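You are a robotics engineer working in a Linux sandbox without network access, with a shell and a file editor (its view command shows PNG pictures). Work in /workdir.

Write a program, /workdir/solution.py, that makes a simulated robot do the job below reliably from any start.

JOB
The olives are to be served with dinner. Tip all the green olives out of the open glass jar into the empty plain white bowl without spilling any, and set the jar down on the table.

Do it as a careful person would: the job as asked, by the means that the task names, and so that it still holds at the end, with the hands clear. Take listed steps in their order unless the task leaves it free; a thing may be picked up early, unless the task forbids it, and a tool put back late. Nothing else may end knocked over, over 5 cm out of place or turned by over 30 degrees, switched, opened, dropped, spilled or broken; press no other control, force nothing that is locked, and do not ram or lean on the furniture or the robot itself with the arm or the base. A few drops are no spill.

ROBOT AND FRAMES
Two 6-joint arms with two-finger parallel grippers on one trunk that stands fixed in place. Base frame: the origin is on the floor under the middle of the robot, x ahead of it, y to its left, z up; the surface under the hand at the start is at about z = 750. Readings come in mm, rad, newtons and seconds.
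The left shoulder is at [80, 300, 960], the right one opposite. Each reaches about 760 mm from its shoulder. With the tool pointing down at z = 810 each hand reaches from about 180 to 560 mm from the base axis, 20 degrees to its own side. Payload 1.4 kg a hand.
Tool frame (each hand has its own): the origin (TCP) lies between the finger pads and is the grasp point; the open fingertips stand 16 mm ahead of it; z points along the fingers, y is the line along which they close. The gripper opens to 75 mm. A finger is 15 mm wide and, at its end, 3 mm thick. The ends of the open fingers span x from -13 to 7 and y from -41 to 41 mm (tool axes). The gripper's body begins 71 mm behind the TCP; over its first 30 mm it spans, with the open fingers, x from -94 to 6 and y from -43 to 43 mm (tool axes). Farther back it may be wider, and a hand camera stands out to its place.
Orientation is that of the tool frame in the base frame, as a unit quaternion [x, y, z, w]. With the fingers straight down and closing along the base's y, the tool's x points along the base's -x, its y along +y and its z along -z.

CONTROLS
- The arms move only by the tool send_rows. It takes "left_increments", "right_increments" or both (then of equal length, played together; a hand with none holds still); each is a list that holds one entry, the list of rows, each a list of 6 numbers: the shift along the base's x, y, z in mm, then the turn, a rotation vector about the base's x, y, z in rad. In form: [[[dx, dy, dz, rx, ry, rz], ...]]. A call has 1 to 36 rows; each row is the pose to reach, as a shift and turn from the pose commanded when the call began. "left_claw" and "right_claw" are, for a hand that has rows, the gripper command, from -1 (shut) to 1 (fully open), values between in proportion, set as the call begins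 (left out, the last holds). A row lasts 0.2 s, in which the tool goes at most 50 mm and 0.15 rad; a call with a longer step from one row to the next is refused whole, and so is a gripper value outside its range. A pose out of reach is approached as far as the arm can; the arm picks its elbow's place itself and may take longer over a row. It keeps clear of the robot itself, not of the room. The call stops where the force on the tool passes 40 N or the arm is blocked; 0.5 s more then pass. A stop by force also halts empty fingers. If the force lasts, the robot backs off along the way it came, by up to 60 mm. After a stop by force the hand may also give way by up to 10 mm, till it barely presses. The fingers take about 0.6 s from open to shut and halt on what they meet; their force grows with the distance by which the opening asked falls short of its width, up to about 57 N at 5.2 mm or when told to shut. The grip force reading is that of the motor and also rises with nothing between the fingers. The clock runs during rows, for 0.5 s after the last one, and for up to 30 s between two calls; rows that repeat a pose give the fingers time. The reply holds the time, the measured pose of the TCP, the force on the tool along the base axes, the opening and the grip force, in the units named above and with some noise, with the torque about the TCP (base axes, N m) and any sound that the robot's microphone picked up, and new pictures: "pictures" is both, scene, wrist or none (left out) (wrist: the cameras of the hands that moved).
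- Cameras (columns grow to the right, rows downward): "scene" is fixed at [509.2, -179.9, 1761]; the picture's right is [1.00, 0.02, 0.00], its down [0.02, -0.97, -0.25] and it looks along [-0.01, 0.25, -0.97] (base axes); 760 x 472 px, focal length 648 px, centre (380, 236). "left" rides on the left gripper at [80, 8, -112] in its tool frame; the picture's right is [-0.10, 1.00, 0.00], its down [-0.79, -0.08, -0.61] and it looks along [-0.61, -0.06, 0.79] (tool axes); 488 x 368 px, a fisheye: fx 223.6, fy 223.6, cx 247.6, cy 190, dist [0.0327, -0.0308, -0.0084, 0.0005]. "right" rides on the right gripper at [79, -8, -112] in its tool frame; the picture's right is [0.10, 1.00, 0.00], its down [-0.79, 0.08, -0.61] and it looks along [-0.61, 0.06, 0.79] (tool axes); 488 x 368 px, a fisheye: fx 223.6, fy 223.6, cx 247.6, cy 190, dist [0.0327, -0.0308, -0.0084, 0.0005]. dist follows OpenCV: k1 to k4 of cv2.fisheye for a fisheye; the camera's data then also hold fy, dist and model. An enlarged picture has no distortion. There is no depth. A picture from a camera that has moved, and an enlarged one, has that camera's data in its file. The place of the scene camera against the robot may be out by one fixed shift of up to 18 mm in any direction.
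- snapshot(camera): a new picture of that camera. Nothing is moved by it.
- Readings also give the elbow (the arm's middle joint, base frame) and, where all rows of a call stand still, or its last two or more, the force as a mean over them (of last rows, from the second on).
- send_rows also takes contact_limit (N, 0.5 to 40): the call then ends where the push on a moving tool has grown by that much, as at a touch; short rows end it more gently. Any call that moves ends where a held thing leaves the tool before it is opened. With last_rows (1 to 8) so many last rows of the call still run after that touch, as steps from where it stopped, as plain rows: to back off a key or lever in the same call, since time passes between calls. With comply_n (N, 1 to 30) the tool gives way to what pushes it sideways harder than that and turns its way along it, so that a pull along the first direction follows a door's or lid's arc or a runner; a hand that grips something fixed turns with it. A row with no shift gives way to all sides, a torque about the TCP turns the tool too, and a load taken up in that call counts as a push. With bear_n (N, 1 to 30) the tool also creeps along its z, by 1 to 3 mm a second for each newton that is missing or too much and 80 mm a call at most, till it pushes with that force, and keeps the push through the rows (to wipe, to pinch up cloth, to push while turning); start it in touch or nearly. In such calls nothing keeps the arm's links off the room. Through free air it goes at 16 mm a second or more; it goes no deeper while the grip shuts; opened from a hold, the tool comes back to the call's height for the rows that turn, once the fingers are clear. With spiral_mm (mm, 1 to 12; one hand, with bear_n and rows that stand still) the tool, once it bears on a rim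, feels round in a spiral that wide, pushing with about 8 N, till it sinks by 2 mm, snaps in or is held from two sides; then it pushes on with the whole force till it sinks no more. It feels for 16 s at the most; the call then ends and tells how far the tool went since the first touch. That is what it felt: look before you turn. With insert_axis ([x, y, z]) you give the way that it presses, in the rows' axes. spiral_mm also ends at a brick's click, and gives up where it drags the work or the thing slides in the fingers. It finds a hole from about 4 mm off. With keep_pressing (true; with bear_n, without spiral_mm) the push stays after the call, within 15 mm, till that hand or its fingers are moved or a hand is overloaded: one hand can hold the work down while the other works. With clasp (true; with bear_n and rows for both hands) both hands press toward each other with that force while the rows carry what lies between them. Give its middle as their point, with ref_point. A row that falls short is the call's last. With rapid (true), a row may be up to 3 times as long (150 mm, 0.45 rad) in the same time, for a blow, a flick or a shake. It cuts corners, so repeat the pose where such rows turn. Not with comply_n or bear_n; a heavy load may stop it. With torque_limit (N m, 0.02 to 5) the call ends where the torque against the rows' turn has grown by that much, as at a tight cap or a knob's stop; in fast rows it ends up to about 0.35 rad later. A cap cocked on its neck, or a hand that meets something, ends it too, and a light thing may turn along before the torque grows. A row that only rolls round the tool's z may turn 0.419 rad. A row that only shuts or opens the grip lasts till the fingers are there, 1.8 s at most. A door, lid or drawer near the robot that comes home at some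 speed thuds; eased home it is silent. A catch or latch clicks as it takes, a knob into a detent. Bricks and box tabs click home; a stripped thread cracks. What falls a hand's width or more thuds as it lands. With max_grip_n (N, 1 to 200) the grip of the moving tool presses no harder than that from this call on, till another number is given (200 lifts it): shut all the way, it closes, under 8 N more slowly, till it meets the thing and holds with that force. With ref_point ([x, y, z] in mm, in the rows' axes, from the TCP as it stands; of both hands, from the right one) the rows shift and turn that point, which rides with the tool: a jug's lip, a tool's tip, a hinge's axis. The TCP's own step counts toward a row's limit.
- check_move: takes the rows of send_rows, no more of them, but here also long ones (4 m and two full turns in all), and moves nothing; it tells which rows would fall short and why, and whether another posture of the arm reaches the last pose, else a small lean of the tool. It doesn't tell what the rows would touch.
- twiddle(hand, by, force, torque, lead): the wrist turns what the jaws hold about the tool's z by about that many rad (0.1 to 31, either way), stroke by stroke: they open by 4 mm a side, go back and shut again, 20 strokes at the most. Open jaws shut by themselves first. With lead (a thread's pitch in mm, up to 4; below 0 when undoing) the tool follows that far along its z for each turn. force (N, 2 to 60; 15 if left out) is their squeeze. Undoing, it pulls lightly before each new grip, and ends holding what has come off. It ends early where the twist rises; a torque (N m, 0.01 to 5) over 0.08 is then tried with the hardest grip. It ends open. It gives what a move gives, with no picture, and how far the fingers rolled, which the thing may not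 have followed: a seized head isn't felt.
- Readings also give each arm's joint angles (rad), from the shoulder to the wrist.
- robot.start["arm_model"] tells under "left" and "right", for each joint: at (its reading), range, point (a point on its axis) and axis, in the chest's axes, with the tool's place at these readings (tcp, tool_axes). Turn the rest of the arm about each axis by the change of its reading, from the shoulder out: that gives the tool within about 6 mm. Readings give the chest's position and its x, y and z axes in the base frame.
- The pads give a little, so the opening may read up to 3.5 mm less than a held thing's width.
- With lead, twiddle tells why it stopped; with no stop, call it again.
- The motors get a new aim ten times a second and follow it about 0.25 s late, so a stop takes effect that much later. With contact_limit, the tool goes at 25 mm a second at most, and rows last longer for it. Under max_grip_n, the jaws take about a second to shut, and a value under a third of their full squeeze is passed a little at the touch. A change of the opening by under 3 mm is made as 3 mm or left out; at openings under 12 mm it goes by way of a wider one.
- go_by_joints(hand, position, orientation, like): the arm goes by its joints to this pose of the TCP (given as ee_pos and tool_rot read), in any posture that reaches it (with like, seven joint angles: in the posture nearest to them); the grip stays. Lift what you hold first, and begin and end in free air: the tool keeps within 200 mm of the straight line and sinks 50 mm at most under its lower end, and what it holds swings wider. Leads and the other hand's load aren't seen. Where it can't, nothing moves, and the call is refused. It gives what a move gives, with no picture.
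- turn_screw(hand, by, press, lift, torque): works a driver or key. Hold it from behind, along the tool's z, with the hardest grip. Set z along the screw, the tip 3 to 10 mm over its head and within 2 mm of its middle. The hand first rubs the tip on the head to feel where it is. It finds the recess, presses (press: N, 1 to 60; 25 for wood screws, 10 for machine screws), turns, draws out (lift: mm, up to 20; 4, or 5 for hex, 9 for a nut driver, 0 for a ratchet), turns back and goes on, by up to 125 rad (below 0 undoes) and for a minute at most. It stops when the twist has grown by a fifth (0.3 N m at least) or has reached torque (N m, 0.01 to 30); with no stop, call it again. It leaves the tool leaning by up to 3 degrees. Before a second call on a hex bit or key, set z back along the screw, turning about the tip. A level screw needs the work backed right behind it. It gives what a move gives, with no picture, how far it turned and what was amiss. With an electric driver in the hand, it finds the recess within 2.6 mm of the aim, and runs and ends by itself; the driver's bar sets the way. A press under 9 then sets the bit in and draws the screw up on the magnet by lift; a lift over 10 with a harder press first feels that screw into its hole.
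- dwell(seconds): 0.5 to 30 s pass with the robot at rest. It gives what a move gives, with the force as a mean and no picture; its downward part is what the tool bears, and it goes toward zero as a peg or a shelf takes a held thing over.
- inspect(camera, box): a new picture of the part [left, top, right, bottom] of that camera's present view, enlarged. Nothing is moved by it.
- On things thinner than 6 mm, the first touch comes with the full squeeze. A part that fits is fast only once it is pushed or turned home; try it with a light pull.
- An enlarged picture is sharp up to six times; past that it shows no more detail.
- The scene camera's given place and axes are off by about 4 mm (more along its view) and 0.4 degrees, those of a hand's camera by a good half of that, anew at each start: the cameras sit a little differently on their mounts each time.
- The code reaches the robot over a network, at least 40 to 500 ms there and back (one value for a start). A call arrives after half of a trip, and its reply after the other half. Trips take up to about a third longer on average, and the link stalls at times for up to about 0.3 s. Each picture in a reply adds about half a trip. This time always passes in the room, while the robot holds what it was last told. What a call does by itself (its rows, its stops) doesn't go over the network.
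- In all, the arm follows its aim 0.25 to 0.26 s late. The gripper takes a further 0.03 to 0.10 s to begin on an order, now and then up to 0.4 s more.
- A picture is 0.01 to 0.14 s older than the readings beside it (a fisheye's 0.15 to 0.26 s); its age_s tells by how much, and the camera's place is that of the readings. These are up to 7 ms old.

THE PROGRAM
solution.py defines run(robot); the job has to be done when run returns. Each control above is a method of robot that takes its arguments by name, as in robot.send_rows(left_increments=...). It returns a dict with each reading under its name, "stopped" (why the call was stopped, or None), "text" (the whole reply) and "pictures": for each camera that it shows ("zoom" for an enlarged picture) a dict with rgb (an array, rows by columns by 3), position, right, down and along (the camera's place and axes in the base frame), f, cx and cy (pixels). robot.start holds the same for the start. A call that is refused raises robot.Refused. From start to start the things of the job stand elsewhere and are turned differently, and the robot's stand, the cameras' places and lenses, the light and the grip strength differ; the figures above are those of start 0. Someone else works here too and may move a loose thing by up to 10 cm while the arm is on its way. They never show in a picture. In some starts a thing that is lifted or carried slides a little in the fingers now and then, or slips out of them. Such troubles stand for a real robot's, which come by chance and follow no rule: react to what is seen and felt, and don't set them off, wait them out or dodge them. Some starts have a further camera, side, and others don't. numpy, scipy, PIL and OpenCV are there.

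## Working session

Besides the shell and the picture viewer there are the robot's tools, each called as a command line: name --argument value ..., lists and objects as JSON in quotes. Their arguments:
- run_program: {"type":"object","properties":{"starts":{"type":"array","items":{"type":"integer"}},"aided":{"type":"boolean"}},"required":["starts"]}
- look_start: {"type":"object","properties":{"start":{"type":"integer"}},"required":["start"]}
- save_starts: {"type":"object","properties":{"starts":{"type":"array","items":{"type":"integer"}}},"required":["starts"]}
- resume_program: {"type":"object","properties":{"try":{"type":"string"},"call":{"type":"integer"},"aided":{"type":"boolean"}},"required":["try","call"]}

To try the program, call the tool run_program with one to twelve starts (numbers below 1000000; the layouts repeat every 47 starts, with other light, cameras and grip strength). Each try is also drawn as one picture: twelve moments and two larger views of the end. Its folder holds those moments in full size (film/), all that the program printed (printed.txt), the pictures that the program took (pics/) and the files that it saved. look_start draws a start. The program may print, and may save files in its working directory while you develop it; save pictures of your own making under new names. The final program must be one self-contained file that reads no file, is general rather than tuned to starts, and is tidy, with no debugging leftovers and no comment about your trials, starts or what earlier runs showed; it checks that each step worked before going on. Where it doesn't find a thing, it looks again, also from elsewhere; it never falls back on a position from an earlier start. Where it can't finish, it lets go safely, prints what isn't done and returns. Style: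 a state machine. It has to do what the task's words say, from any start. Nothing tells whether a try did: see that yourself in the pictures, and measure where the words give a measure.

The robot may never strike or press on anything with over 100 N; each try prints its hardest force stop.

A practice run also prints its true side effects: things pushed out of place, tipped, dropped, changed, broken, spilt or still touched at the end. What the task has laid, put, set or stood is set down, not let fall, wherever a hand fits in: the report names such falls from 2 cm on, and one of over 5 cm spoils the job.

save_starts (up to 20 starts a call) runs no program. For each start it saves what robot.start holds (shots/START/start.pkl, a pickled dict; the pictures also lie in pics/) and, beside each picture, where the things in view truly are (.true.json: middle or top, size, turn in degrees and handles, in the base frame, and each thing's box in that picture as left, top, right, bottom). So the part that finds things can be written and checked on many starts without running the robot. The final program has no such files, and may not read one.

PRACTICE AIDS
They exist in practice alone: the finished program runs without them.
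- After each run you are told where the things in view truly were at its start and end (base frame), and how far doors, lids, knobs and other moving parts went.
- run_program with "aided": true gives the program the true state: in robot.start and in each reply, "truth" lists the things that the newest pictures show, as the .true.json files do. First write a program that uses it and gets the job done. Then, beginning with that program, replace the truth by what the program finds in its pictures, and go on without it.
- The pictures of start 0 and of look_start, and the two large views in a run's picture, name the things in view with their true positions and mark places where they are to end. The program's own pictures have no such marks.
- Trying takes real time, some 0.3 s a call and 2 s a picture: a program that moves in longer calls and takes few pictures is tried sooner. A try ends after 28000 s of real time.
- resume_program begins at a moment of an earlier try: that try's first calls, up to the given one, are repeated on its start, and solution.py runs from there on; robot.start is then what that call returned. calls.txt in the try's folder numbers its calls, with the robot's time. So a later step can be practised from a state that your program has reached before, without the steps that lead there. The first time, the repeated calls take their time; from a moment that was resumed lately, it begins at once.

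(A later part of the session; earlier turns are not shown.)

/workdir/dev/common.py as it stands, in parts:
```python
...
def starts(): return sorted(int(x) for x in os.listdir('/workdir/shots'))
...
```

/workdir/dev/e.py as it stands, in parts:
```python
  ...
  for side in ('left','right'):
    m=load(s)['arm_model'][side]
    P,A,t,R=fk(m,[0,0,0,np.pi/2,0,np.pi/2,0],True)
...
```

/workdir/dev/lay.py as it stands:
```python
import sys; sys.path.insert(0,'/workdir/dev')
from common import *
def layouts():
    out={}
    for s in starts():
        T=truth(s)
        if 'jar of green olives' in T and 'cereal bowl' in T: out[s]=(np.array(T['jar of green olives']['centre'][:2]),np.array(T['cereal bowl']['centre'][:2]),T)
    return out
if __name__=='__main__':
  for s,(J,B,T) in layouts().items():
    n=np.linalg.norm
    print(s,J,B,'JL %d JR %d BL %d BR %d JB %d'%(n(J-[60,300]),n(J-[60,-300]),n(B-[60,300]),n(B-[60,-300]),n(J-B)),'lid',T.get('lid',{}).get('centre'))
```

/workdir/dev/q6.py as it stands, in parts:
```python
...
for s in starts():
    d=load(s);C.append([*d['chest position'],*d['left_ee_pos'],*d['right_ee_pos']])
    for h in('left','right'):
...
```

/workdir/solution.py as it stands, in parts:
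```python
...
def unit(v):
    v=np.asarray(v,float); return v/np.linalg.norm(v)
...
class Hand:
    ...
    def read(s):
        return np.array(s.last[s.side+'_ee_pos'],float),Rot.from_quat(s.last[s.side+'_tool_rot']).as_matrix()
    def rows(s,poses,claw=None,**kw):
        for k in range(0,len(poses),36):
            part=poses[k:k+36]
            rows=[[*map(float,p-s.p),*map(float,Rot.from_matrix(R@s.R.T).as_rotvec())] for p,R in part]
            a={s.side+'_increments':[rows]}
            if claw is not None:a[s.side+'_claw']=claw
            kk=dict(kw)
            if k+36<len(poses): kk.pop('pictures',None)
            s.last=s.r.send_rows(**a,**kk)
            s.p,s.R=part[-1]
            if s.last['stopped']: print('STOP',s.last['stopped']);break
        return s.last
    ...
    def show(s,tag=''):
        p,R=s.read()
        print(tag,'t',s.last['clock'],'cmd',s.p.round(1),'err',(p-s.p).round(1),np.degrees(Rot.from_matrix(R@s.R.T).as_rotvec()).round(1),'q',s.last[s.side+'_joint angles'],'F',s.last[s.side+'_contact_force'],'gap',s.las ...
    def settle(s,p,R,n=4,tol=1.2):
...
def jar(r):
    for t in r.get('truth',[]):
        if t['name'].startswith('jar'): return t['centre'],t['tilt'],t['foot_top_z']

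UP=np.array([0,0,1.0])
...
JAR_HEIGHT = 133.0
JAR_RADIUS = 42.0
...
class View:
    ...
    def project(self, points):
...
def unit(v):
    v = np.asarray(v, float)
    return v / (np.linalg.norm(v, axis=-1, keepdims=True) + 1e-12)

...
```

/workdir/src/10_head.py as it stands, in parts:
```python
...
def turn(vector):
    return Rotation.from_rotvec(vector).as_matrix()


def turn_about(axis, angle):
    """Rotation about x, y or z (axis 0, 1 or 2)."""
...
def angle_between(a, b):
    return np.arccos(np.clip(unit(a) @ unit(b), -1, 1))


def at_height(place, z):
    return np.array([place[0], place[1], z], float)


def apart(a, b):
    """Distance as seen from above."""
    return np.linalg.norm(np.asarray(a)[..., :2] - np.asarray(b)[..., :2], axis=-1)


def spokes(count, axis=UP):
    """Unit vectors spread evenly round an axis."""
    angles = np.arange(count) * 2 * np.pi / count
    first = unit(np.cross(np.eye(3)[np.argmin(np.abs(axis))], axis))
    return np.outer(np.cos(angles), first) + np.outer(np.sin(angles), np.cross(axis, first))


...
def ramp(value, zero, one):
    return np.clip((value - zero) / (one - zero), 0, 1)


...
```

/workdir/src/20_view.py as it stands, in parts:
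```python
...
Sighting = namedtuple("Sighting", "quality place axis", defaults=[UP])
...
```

View /workdir/runs/021_start2/film.png

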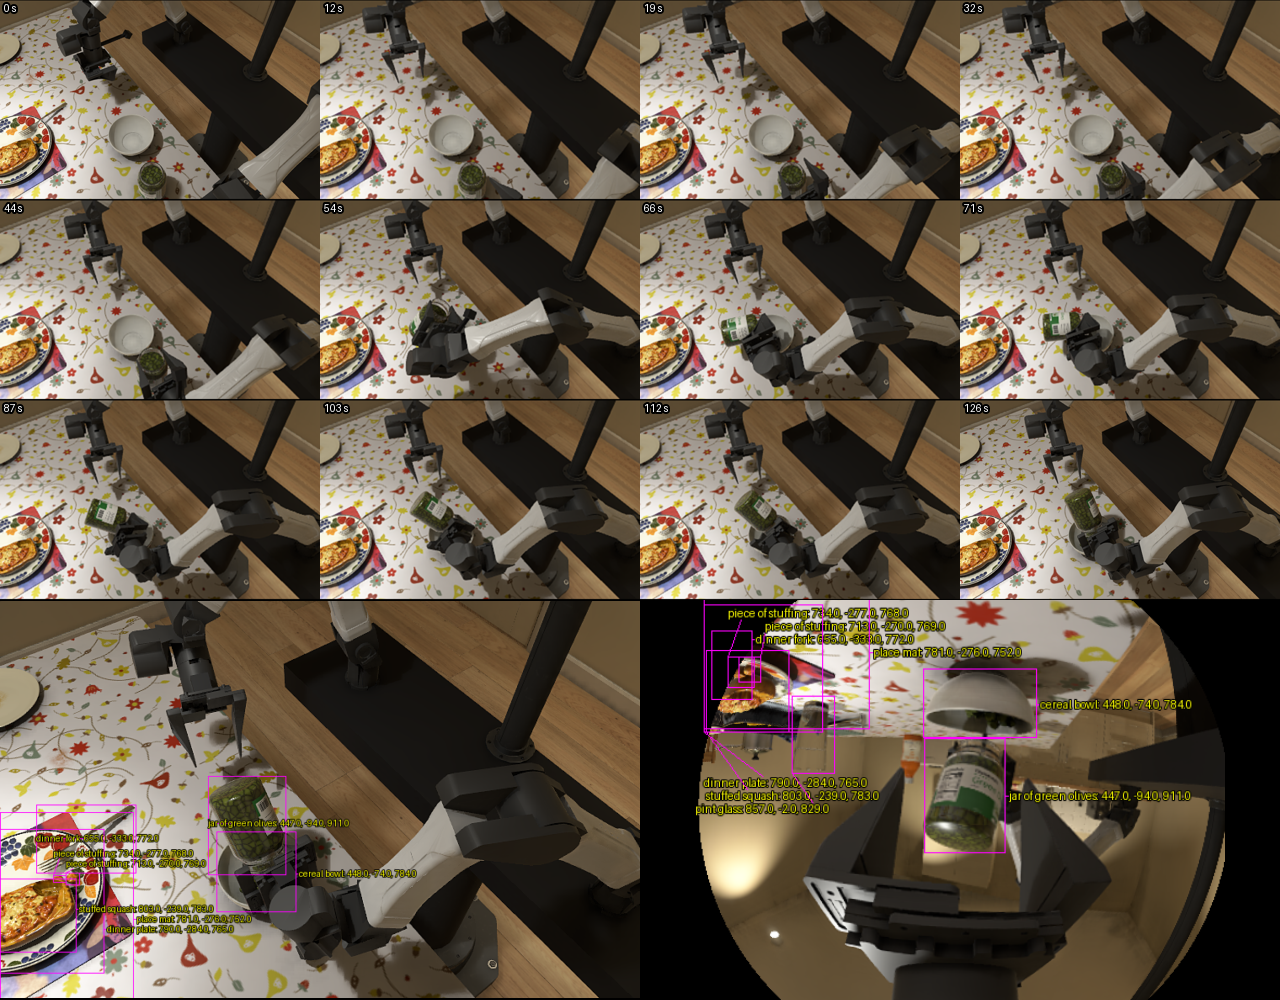

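```bash
cd /workdir && cat > src/50_arm.py <<'E'
# ---------------------------------------------------------------- the arm

# For each joint the axis it turns about and the link that follows it.
LINKS = ((2, (20, 0, 0)), (1, (0, 0, 264)), (1, (245, 0, 60)), (1, (74, 0, 0)), (2, (0, 0, 0)), (0, (166.3, 0, -44)))
TOOL_AXES = np.array([[0.0, 0, 1], [0, 1, 0], [-1, 0, 0]])
UPPER_ARM, FOREARM, STRETCH = 264.0, np.hypot(245, 60), 505.0
WRIST_LIMITS = np.array([1.525, 1.525, 1.91])
STIFFNESS = 1000 * np.array([80, 80, 80, 12.5, 10, 10])
PLAY = np.array([4.5, 12, 8, 9, 7, 7]) / 1000
# A posture gives the arm's heading, the reach of its wrist, the height of the TCP and the wrist's three angles.
HEADING, REACH, HEIGHT, NOD, SWING, ROLL = range(6)


def chain(start, links, angles):
    """The tool's place and axes, and the place and axis of each joint."""
    place, R, places, hinges = np.array(start, float), np.eye(3), [], []
    for (axis, link), angle in zip(links, angles):
        places.append(place)
        hinges.append(R[:, axis])
        R = R @ turn_about(axis, angle)
        place = place + R @ link
    return place, R @ TOOL_AXES, np.array(places), np.array(hinges)


def wrist_pose(wrist):
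    return chain((0, 0, 0), LINKS[3:], wrist)[:2]


def changed(posture, index, value):
    posture = np.array(posture, float)
    posture[index] = value
    return posture


def raised(posture, by):
    return changed(posture, HEIGHT, posture[HEIGHT] + by)


class Arm:
    def __init__(self, base):
        self.base = np.array(base, float)

    def frames(self, joints):
        return chain(self.base, LINKS, joints)

    def pose(self, posture):
        return self.frames(self.joints(posture))[:2]

    def wrist_height(self, posture):
        return posture[HEIGHT] - wrist_pose(posture[NOD:])[0][2] - self.base[2]

    def longest_reach(self, posture):
        return 20 + np.sqrt(max(STRETCH ** 2 - self.wrist_height(posture) ** 2, 0))

    def within(self, posture, shortest=0, longest=np.inf):
        """The posture, drawn in to what the arm can reach."""
        return changed(posture, REACH, min(max(posture[REACH], shortest), longest, self.longest_reach(posture)))

    def joints(self, posture):
        out, up = posture[REACH] - 20, self.wrist_height(posture)
        bend = np.arccos(np.clip((out ** 2 + up ** 2 - UPPER_ARM ** 2 - FOREARM ** 2)
                                 / (2 * UPPER_ARM * FOREARM), -0.9, 0.96))
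        shoulder = np.arctan2(out, up) - np.arctan2(FOREARM * np.sin(bend), UPPER_ARM + FOREARM * np.cos(bend))
        elbow = bend - np.arctan2(245, 60)
        return np.array([posture[HEADING], shoulder, elbow, posture[NOD] - shoulder - elbow, *posture[SWING:]])

    def posture(self, place, axes):
        wrist = place + axes @ [-44, 0, -166.3] - self.base
        heading = np.arctan2(wrist[1], wrist[0])
        R = turn_about(2, -heading) @ axes @ TOOL_AXES.T
        nod = np.arctan2(-R[2, 0], R[0, 0])
        return np.array([heading, np.hypot(*wrist[:2]) - 74 * np.cos(nod), place[2],
                         nod, np.arcsin(np.clip(R[1, 0], -1, 1)), np.arctan2(-R[1, 2], R[1, 1])])

    def placing(self, point, target, wrist):
        """The posture with these wrist angles that brings a point, given in the tool's axes, to the target."""
        place, axes = wrist_pose(wrist)
        ahead, aside, up = place + axes @ point
        x, y = target[:2] - self.base[:2]
        lead = np.arcsin(np.clip(aside / np.hypot(x, y), -1, 1))
        return np.array([np.arctan2(y, x) - lead, np.hypot(x, y) * np.cos(lead) - ahead,
                         target[2] - up + place[2], *wrist])

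    def sag(self, joints, point):
        """How far each joint gives under one newton that hangs at a point in the tool's axes."""
        place, axes, places, hinges = self.frames(joints)
        return np.cross(hinges, place + axes @ point - places)[:, 2] / STIFFNESS

    def reaches(self, posture, spare=0.0):
        return (220 < posture[REACH] <= self.longest_reach(posture) - spare
                and np.all(np.abs(self.joints(posture)[3:]) <= WRIST_LIMITS - 0.02))


class Halted(Exception):
    """A move ended early, or the jar left the fingers."""


class Hand:
    """Moves one arm, aiming ahead by what its soft joints lose to the load and to friction."""

    def __init__(self, robot, side):
        self.robot, self.side, self.reply = robot, side, robot.start
        shoulder = at_height(robot.start["arm_model"][side]["point"][0], 0)
        self.arm = Arm(robot.start["chest position"] + shoulder)
        self.rest = np.array([np.sign(shoulder[1]) * 35 * DEGREE, 380, TABLE + 260, 90 * DEGREE, 0, 0])
        self.command = self.start_pose = self.pose()
        self.start_view = View(robot.start["pictures"][side])
        self.camera_error = np.zeros(3)
        self.load, self.load_point = 0.0, np.zeros(3)

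    def pose(self):
        return (np.array(self.reply[self.side + "_ee_pos"], float),
                Rotation.from_quat(self.reply[self.side + "_tool_rot"]).as_matrix())

    def posture(self):
        return self.arm.posture(*self.pose())

    def gap(self):
        return self.reply[self.side + "_finger_gap"]

    def holds(self):
        return 57 < self.gap() < 70 and self.reply[self.side + "_gripper_force"] > 10

    def in_tool(self, sighting):
        place, axes = self.pose()
        return Sighting(sighting.quality, (sighting.place - place) @ axes, sighting.axis @ axes)

    def in_base(self, sighting):
        place, axes = self.pose()
        return Sighting(sighting.quality, place + axes @ sighting.place, axes @ sighting.axis)

    def look(self, centre=None, radius=0.0):
        """A picture from the hand's camera, enlarged to a ball round the centre if one is given."""
        place, axes = self.pose()
        if centre is None:
            view = View(self.robot.snapshot(camera=self.side)["pictures"][self.side])
        else:
            centre = self.start_pose[0] + self.start_pose[1] @ ((centre - place) @ axes)
            pixels = self.start_view.project(centre + radius * spokes(16, unit(centre - self.start_view.place)))
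            size = np.array(self.start_view.rgb.shape[1::-1])
            low = np.clip(pixels.min(axis=0), 0, size - 60)
            box = np.r_[low, np.clip(pixels.max(axis=0), low + 60, size)].astype(int).tolist()
            view = View(self.robot.inspect(camera=self.side, box=box)["pictures"]["zoom"])
        view.place = view.place - axes @ self.camera_error
        return view

    def send(self, aims, claw=None):
        """Plays joint aims as rows, splitting steps and calls that are too long."""
        poses = [self.command]
        for joints in aims:
            place, axes = self.arm.frames(np.r_[joints[:3], np.clip(joints[3:], -WRIST_LIMITS, WRIST_LIMITS)])[:2]
            last_place, last_axes = poses[-1]
            shift, spin = place - last_place, Rotation.from_matrix(axes @ last_axes.T).as_rotvec()
            count = int(max(np.linalg.norm(shift) / 49, np.linalg.norm(spin) / 0.147)) + 1
            poses += [(last_place + shift * k / count, turn(spin * k / count) @ last_axes) for k in range(1, count + 1)]
        orders = {} if claw is None else {self.side + "_claw": claw}
        for first in range(1, len(poses), 36):
            part = poses[first:first + 36]
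            orders[self.side + "_increments"] = [[
                np.r_[place - self.command[0], Rotation.from_matrix(axes @ self.command[1].T).as_rotvec()].tolist()
                for place, axes in part]]
            self.reply = self.robot.send_rows(**orders)
            self.command = part[-1]
            if self.reply["stopped"]:
                self.load *= self.holds()
                joints = self.arm.joints(self.posture())
                self.command = self.arm.frames(joints + self.load * self.arm.sag(joints, self.load_point))[:2]
                raise Halted(self.reply["stopped"])

    def path(self, postures, speed, spin):
        """Joint angles for each row through the postures, easing in and out; speeds are per row."""
        corners = [self.posture(), *postures]
        fine = np.vstack([corners[:1]] + [np.linspace(a, b, 9)[1:] for a, b in zip(corners, corners[1:])])
        places, axes = zip(*(self.arm.pose(posture) for posture in fine))
        turns = Rotation.from_matrix(np.array(axes))
        rows = np.r_[0, np.cumsum(1e-6 + np.maximum(np.linalg.norm(np.diff(places, axis=0), axis=1) / speed,
                                                    (turns[1:] * turns[:-1].inv()).magnitude() / spin))]
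        k = np.arange(1, int(rows[-1]) + 4)
        done = np.cumsum(np.minimum(3, np.minimum(k, k[::-1])))
        postures = np.column_stack([np.interp(rows[-1] * done / done[-1], rows, column) for column in fine.T])
        return [self.arm.joints(posture) for posture in postures]

    def move(self, *postures, speed=30.0, spin=0.11, load=None, insist=False):
        """Goes through the postures, after gently taking up or giving off a load if one is named."""
        arm, joints = self.arm, self.arm.joints(self.posture())
        sag = arm.sag(joints, self.load_point)
        slack = arm.joints(arm.posture(*self.command)) - joints - self.load * sag
        slack = np.clip(slack, -PLAY * (2.5 if insist else 1), PLAY * (2.5 if insist else 1))
        low, high = np.minimum(slack, -PLAY), np.maximum(slack, PLAY)
        load = self.load if load is None else load
        aims = [joints + slack + sag * part for part in np.linspace(self.load, load, int(abs(load - self.load)))]
        for after in self.path(postures, speed, spin):
            slack = np.clip(slack + PLAY * (after - joints) / 0.0015, low, high)
            joints, sag = after, arm.sag(after, self.load_point)
            aims.append(joints + slack + load * sag)
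        # At rest friction may carry a part of the load, which keeps the tool near its command.
        resting = joints + load * sag - 0.5 * PLAY * np.tanh(sag * STIFFNESS / 30) if load else aims[-1]
        self.load = load
        self.send(aims + [aims[-1], resting])
        if load:
            if not self.holds():
                self.load = 0.0
                raise Halted("the jar left the fingers")
            sinking = STIFFNESS * arm.sag(joints, np.zeros(3)) @ sag
            self.load = np.clip(load + (postures[-1][HEIGHT] - self.pose()[0][2]) / sinking, 1.0, 10.0)

    def settle(self, posture, tolerance=1.2, tries=4, speed=8.0):
        """Goes to a posture and corrects till the readings agree; tells by how much they still miss it."""
        for attempt in range(tries):
            self.move(posture, speed=speed, insist=attempt > 0)
            miss = np.abs(self.arm.pose(posture)[0] - self.pose()[0]).max()
            if miss < tolerance:
                break
        return miss

    def fingers(self, claw):
        self.send([self.arm.joints(self.arm.posture(*self.command))] * 5, claw)

    def park(self):
        here = self.posture()
        if np.linalg.norm(self.arm.pose(self.rest)[0] - self.pose()[0]) > 25:
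            self.move(self.arm.within(changed(here, HEIGHT, max(here[HEIGHT], self.rest[HEIGHT]))), self.rest)

    def regain_command(self):
        """After a halt the commanded pose is only known roughly; an absolute move fixes it again."""
        place, axes = self.command
        self.reply = self.robot.go_by_joints(hand=self.side, position=place.tolist(),
                                             orientation=Rotation.from_matrix(axes).as_quat().tolist())


E
cat > src/60_plan.py <<'E'
# ---------------------------------------------------------------- grips, pouring postures and free spots

FULL_JAR, JAR_CENTRE = 6.5, 68.0
POUR_START, POUR_END, EMPTY_TILT = 76 * DEGREE, 158 * DEGREE, 142 * DEGREE
CAMERA_CORNERS = np.array([(105, 25, -123), (105, -25, -123)], float)

# The wrist's angles, which of them may adapt to the jar's lean, and how the jar lies in the tool's axes.
Grip = namedtuple("Grip", "wrist free jar")


def make_grip(wrist, free, point, below_mouth):
    wrist = DEGREE * np.array(wrist, float)
    axis = unit(UP @ wrist_pose(wrist)[1] * [1, 0, 1])
    return Grip(wrist, np.array(free), Sighting(1.0, point + below_mouth * axis, axis))


POURING_GRIP = make_grip((84, -75, -96), (0, 1, 1), (-22, 0, -1), 13.0)
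FETCHING_GRIPS = [make_grip((pitch, 0, 0), (1, 0, 1), (7, 0, -5), 18.0) for pitch in (30, 25, 20, 15, 10)]


def holding(arm, grip, held, jar):
    """The posture in which the jar, lying in the tool's axes as held, has the given mouth and axis."""
    posture = arm.placing(held.place, jar.place, grip.wrist)
    for _ in range(3):
        _, axes, _, hinges = arm.frames(arm.joints(posture))
        axis = axes @ held.axis
        change = np.linalg.lstsq(np.cross(hinges[3:], axis).T * grip.free, jar.axis - axis, rcond=1e-3)[0]
        posture = arm.placing(held.place, jar.place, np.clip(posture[NOD:] + change, 0.1 - WRIST_LIMITS, np.inf))
    return posture


def can_grip(arm, grip, foot, spare):
    posture = arm.placing(grip.jar.place, at_height(foot, TABLE + JAR_HEIGHT + 5), grip.wrist)
    return arm.reaches(posture, spare) and arm.reaches(raised(posture, 30))


def pouring(arm, held, rim, swing, tilt):
    """The posture that tilts the jar over the bowl. The tool rolls while level, so that the jar cannot pivot."""
    nod = -np.arcsin(0.08 * ramp(tilt, 90 * DEGREE, 150 * DEGREE) / max(np.cos(swing), 0.3))
    rolls = np.linspace(-106, 30, 35) * DEGREE
    tilts = np.array([angle_between(wrist_pose((nod, swing, roll))[1] @ held.axis, UP) for roll in rolls])
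    rising = slice(np.argmax(tilts) + 1)
    wrist = nod, swing, np.interp(tilt, tilts[rising], rolls[rising])
    axes = wrist_pose(wrist)[1]
    flow = unit(axes @ held.axis * [1, 1, 0]) @ axes
    lead = min(-MOUTH_RADIUS * np.cos(tilt) - 20 * np.sin(tilt), 10)
    height = np.interp(tilt / DEGREE, (76, 90, 110, 135), (98, 74, 70, 62))
    posture = arm.placing(held.place - lead * flow, rim + height * UP, wrist)
    lowest = rim[2] - BOWL_HEIGHT + 16 - np.min(CAMERA_CORNERS @ axes[2])
    return changed(posture, HEIGHT, max(posture[HEIGHT], lowest))


def choose_swing(arm, held, rim, spare):
    """The wrist's swing for pouring: the more it is bent, the less the jar drags it down."""
    for swing in DEGREE * np.array([65, 75, 58, 50, 42, -80]):
        if all(arm.reaches(pouring(arm, held, rim, swing, tilt), spare)
               for tilt in np.linspace(POUR_START, POUR_END, 4)):
            return swing
    return None


def distance_to_line(point, starts, ends):
    way = (ends - starts)[..., :2]
    along = np.sum((point - starts)[..., :2] * way, axis=-1) / (np.sum(way ** 2, axis=-1) + 1e-9)
    return apart(point, starts[..., :2] + np.clip(along, 0, 1)[..., None] * way)


def room_for_hand(arm, grip, feet, bowl):
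    """How far the bowl is from the hand when this holds a jar that stands at each of the feet."""
    outward = unit((feet - arm.base) * [1, 1, 0])
    back = np.cross(UP, outward) - 0.35 * outward if grip is POURING_GRIP else -outward
    return distance_to_line(bowl, feet + 70 * back, feet + 200 * back) - BOWL_RADIUS - 58


def free_spot(arm, jar, bowl, lid):
    """A spot near the jar with room all round, where this arm can take it with the pouring grip."""
    spots = TABLE_PLACES[(TABLE_PLACES[:, 0] >= 445) & (np.abs(TABLE_PLACES[:, 1]) <= 320)]
    spots = spots[np.abs(apart(spots, arm.base) - 480) <= 55]
    room = np.minimum(apart(spots, bowl) - BOWL_RADIUS - JAR_RADIUS, room_for_hand(arm, POURING_GRIP, spots, bowl))
    if lid is not None:
        room = np.minimum(room, distance_to_line(lid, 0.4 * jar + 0.6 * spots, spots) - LID_RADIUS - JAR_RADIUS)
    cost = 8 * np.maximum(60 - room, 0) + apart(spots, jar) + np.abs(apart(spots, arm.base) - 495)
    return spots[np.argmin(cost)]


E
cat > dev/build.sh <<'E'
#!/bin/bash
# build.sh [dev]  -> solution.py
cd /workdir
cat src/[1-9]*.py > solution.py
cp solution.py dev/sol.py
if [ -n "$1" ]; then cat dev/$1.py >> solution.py; fi
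python3 -m py_compile solution.py && wc -l solution.py
E
chmod +x dev/build.sh; dev/build.sh
cat > dev/p3.py <<'E'
import sys; sys.path.insert(0,'/workdir/dev')
from sol import *
from lay import layouts
np.set_printoptions(suppress=True,precision=1,linewidth=170)
L=Arm((60,300,960));Rr=Arm((60,-300,960))
held=POURING_GRIP.jar;com=held.place-68*held.axis
print(held,FETCHING_GRIPS[0].jar)
def sagang(arm,po,W=6.5,com=com):
    q=arm.joints(po);s=arm.sag(q,com);qc=q+W*s-0.5*PLAY*np.tanh(s*STIFFNESS/30)
    return Rotation.from_matrix(arm.frames(qc)[1]@arm.frames(q)[1].T).magnitude(),qc
for r in range(380,800,20):
    rim=np.array([60+r,300,822.]);row=[]
    for w in (-80,80,75,65,58,50,42,30,15):
        ps=[pouring(L,held,rim,w*DEGREE,t) for t in np.linspace(POUR_START,POUR_END,6)]
        ok=all(L.reaches(p) for p in ps)
        lim=max((np.abs(sagang(L,p)[1][3:])-WRIST_LIMITS).max() for p in ps)
        row.append('%3d/%3d%s'%(1000*max(sagang(L,p)[0] for p in ps[:3]),ps[0][1],'!' if lim>0 else ' ') if ok else '   .    ')
    print(r,*row,'|',[int(can_grip(L,g,rim,0)) for g in [POURING_GRIP]+FETCHING_GRIPS])
for t in (76,90,110,135,150,158):
    p=pouring(L,held,np.array([700,300,822.]),65*DEGREE,t*DEGREE);pp,R=L.pose(p)
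    print(t,p[1:3],p[[0,3,4,5]]/DEGREE,L.joints(p)/DEGREE,pp+R@held.place,angle_between(R@held.axis,UP)/DEGREE,pp+R@[80,8,-112])
E
python3 dev/p3.py
```

```text
691 solution.py
Sighting(quality=1.0, place=array([-9.4,  0. , -4.3]), axis=array([ 1. , -0. , -0.3])) Sighting(quality=1.0, place=array([ -8.6,   0. , -14. ]), axis=array([-0.9,  0. , -0.5]))
380    .        .        .        .        .        .        .        .        .     | [1, 0, 0, 0, 0, 0]
400    .        .        .        .        .        .        .        .        .     | [1, 1, 0, 0, 0, 0]
420    .        .        .        .        .        .        .        .        .     | [1, 1, 1, 0, 0, 0]
440    .        .        .        .        .        .        .        .        .     | [1, 1, 1, 1, 1, 0]
460    .        .        .        .        .        .        .        .        .     | [1, 1, 1, 1, 1, 1]
480    .        .        .        .        .        .        .        .        .     | [1, 1, 1, 1, 1, 1]
500    .        .        .        .        .        .        .        .        .     | [1, 1, 1, 1, 1, 1]
520 144/451   58/340     .        .        .        .        .        .        .     | [1, 1, 1, 1, 1, 1]
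540 147/472   61/361   71/351   90/334  104/324! 119/315! 134/307!    .        .     | [1, 1, 1, 1, 1, 1]
560 150/493   64/382   74/372   93/354  107/344  122/335  137/328! 157/321! 178/320! | [1, 1, 1, 1, 1, 1]
580 153/514   67/403   76/392   96/375  110/365  125/355  140/348  160/341  181/340! | [0, 1, 1, 1, 1, 1]
600    .      70/423   79/413   99/395  112/385  128/375  142/368  162/361  183/360  | [0, 1, 1, 1, 1, 1]
620    .      73/444   82/433  101/416  115/405  130/395  145/388  165/381  186/380  | [0, 1, 1, 1, 1, 1]
640    .      75/464   85/454  104/436  118/425  133/415  148/408  168/401  189/400  | [0, 1, 1, 1, 1, 1]
660    .        .        .     107/456  121/446  136/436  151/428  171/421  191/420  | [0, 1, 1, 1, 1, 1]
680    .        .        .     110/477  123/466  139/456  153/448  173/441  194/440  | [0, 1, 1, 1, 1, 1]
700    .        .        .        .     126/486  141/476  156/468  176/461  197/460  | [0, 0, 1, 1, 1, 1]
720    .        .        .        .        .        .     159/488  179/481  199/480  | [0, 0, 0, 1, 1, 1]
740    .        .        .        .        .        .        .     181/501  202/500  | [0, 0, 0, 0, 0, 1]
760    .        .        .        .        .        .        .        .        .     | [0, 0, 0, 0, 0, 0]
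780    .        .        .        .        .        .        .        .        .     | [0, 0, 0, 0, 0, 0]
76 [436.4 922.4] [ -10.4   -0.    65.  -104.5] [ -10.4   61.9   -4.8  -57.1   65.  -104.5] [683.1 320.7 920. ] 75.99944042472596 [693.  181.6 934.6]
90 [439.7 896. ] [-10.7  -0.   65.  -90. ] [-10.7  64.9  -6.9 -58.   65.  -90. ] [687.3 315.5 896. ] 89.99999999999999 [697.  175.8 888. ]
110 [449.  888.8] [-11.5  -3.6  65.  -66.4] [-11.5  66.6 -10.6 -59.7  65.  -66.4] [694.8 306.6 892. ] 110.00021976335654 [696.6 172.7 850.6]
135 [465.7 877.5] [-12.9  -8.2  65.  -36.8] [-12.9  70.8 -18.2 -60.8  65.  -36.8] [704.1 294.  884. ] 135.00228573426867 [685.8 177.7 808. ]
150 [473.2 883.6] [-13.5 -10.9  65.  -18.7] [-13.5  71.4 -21.2 -61.   65.  -18.7] [705.  291.3 891.6] 150.00408829373745 [671.  189.9 800.9]
158 [475.9 886.8] [-13.8 -10.9  65.   -9.8] [-13.8  71.  -22.1 -59.8  65.   -9.8] [703.8 290.7 895.3] 158.0037305484317 [659.3 198.  800.1]
```

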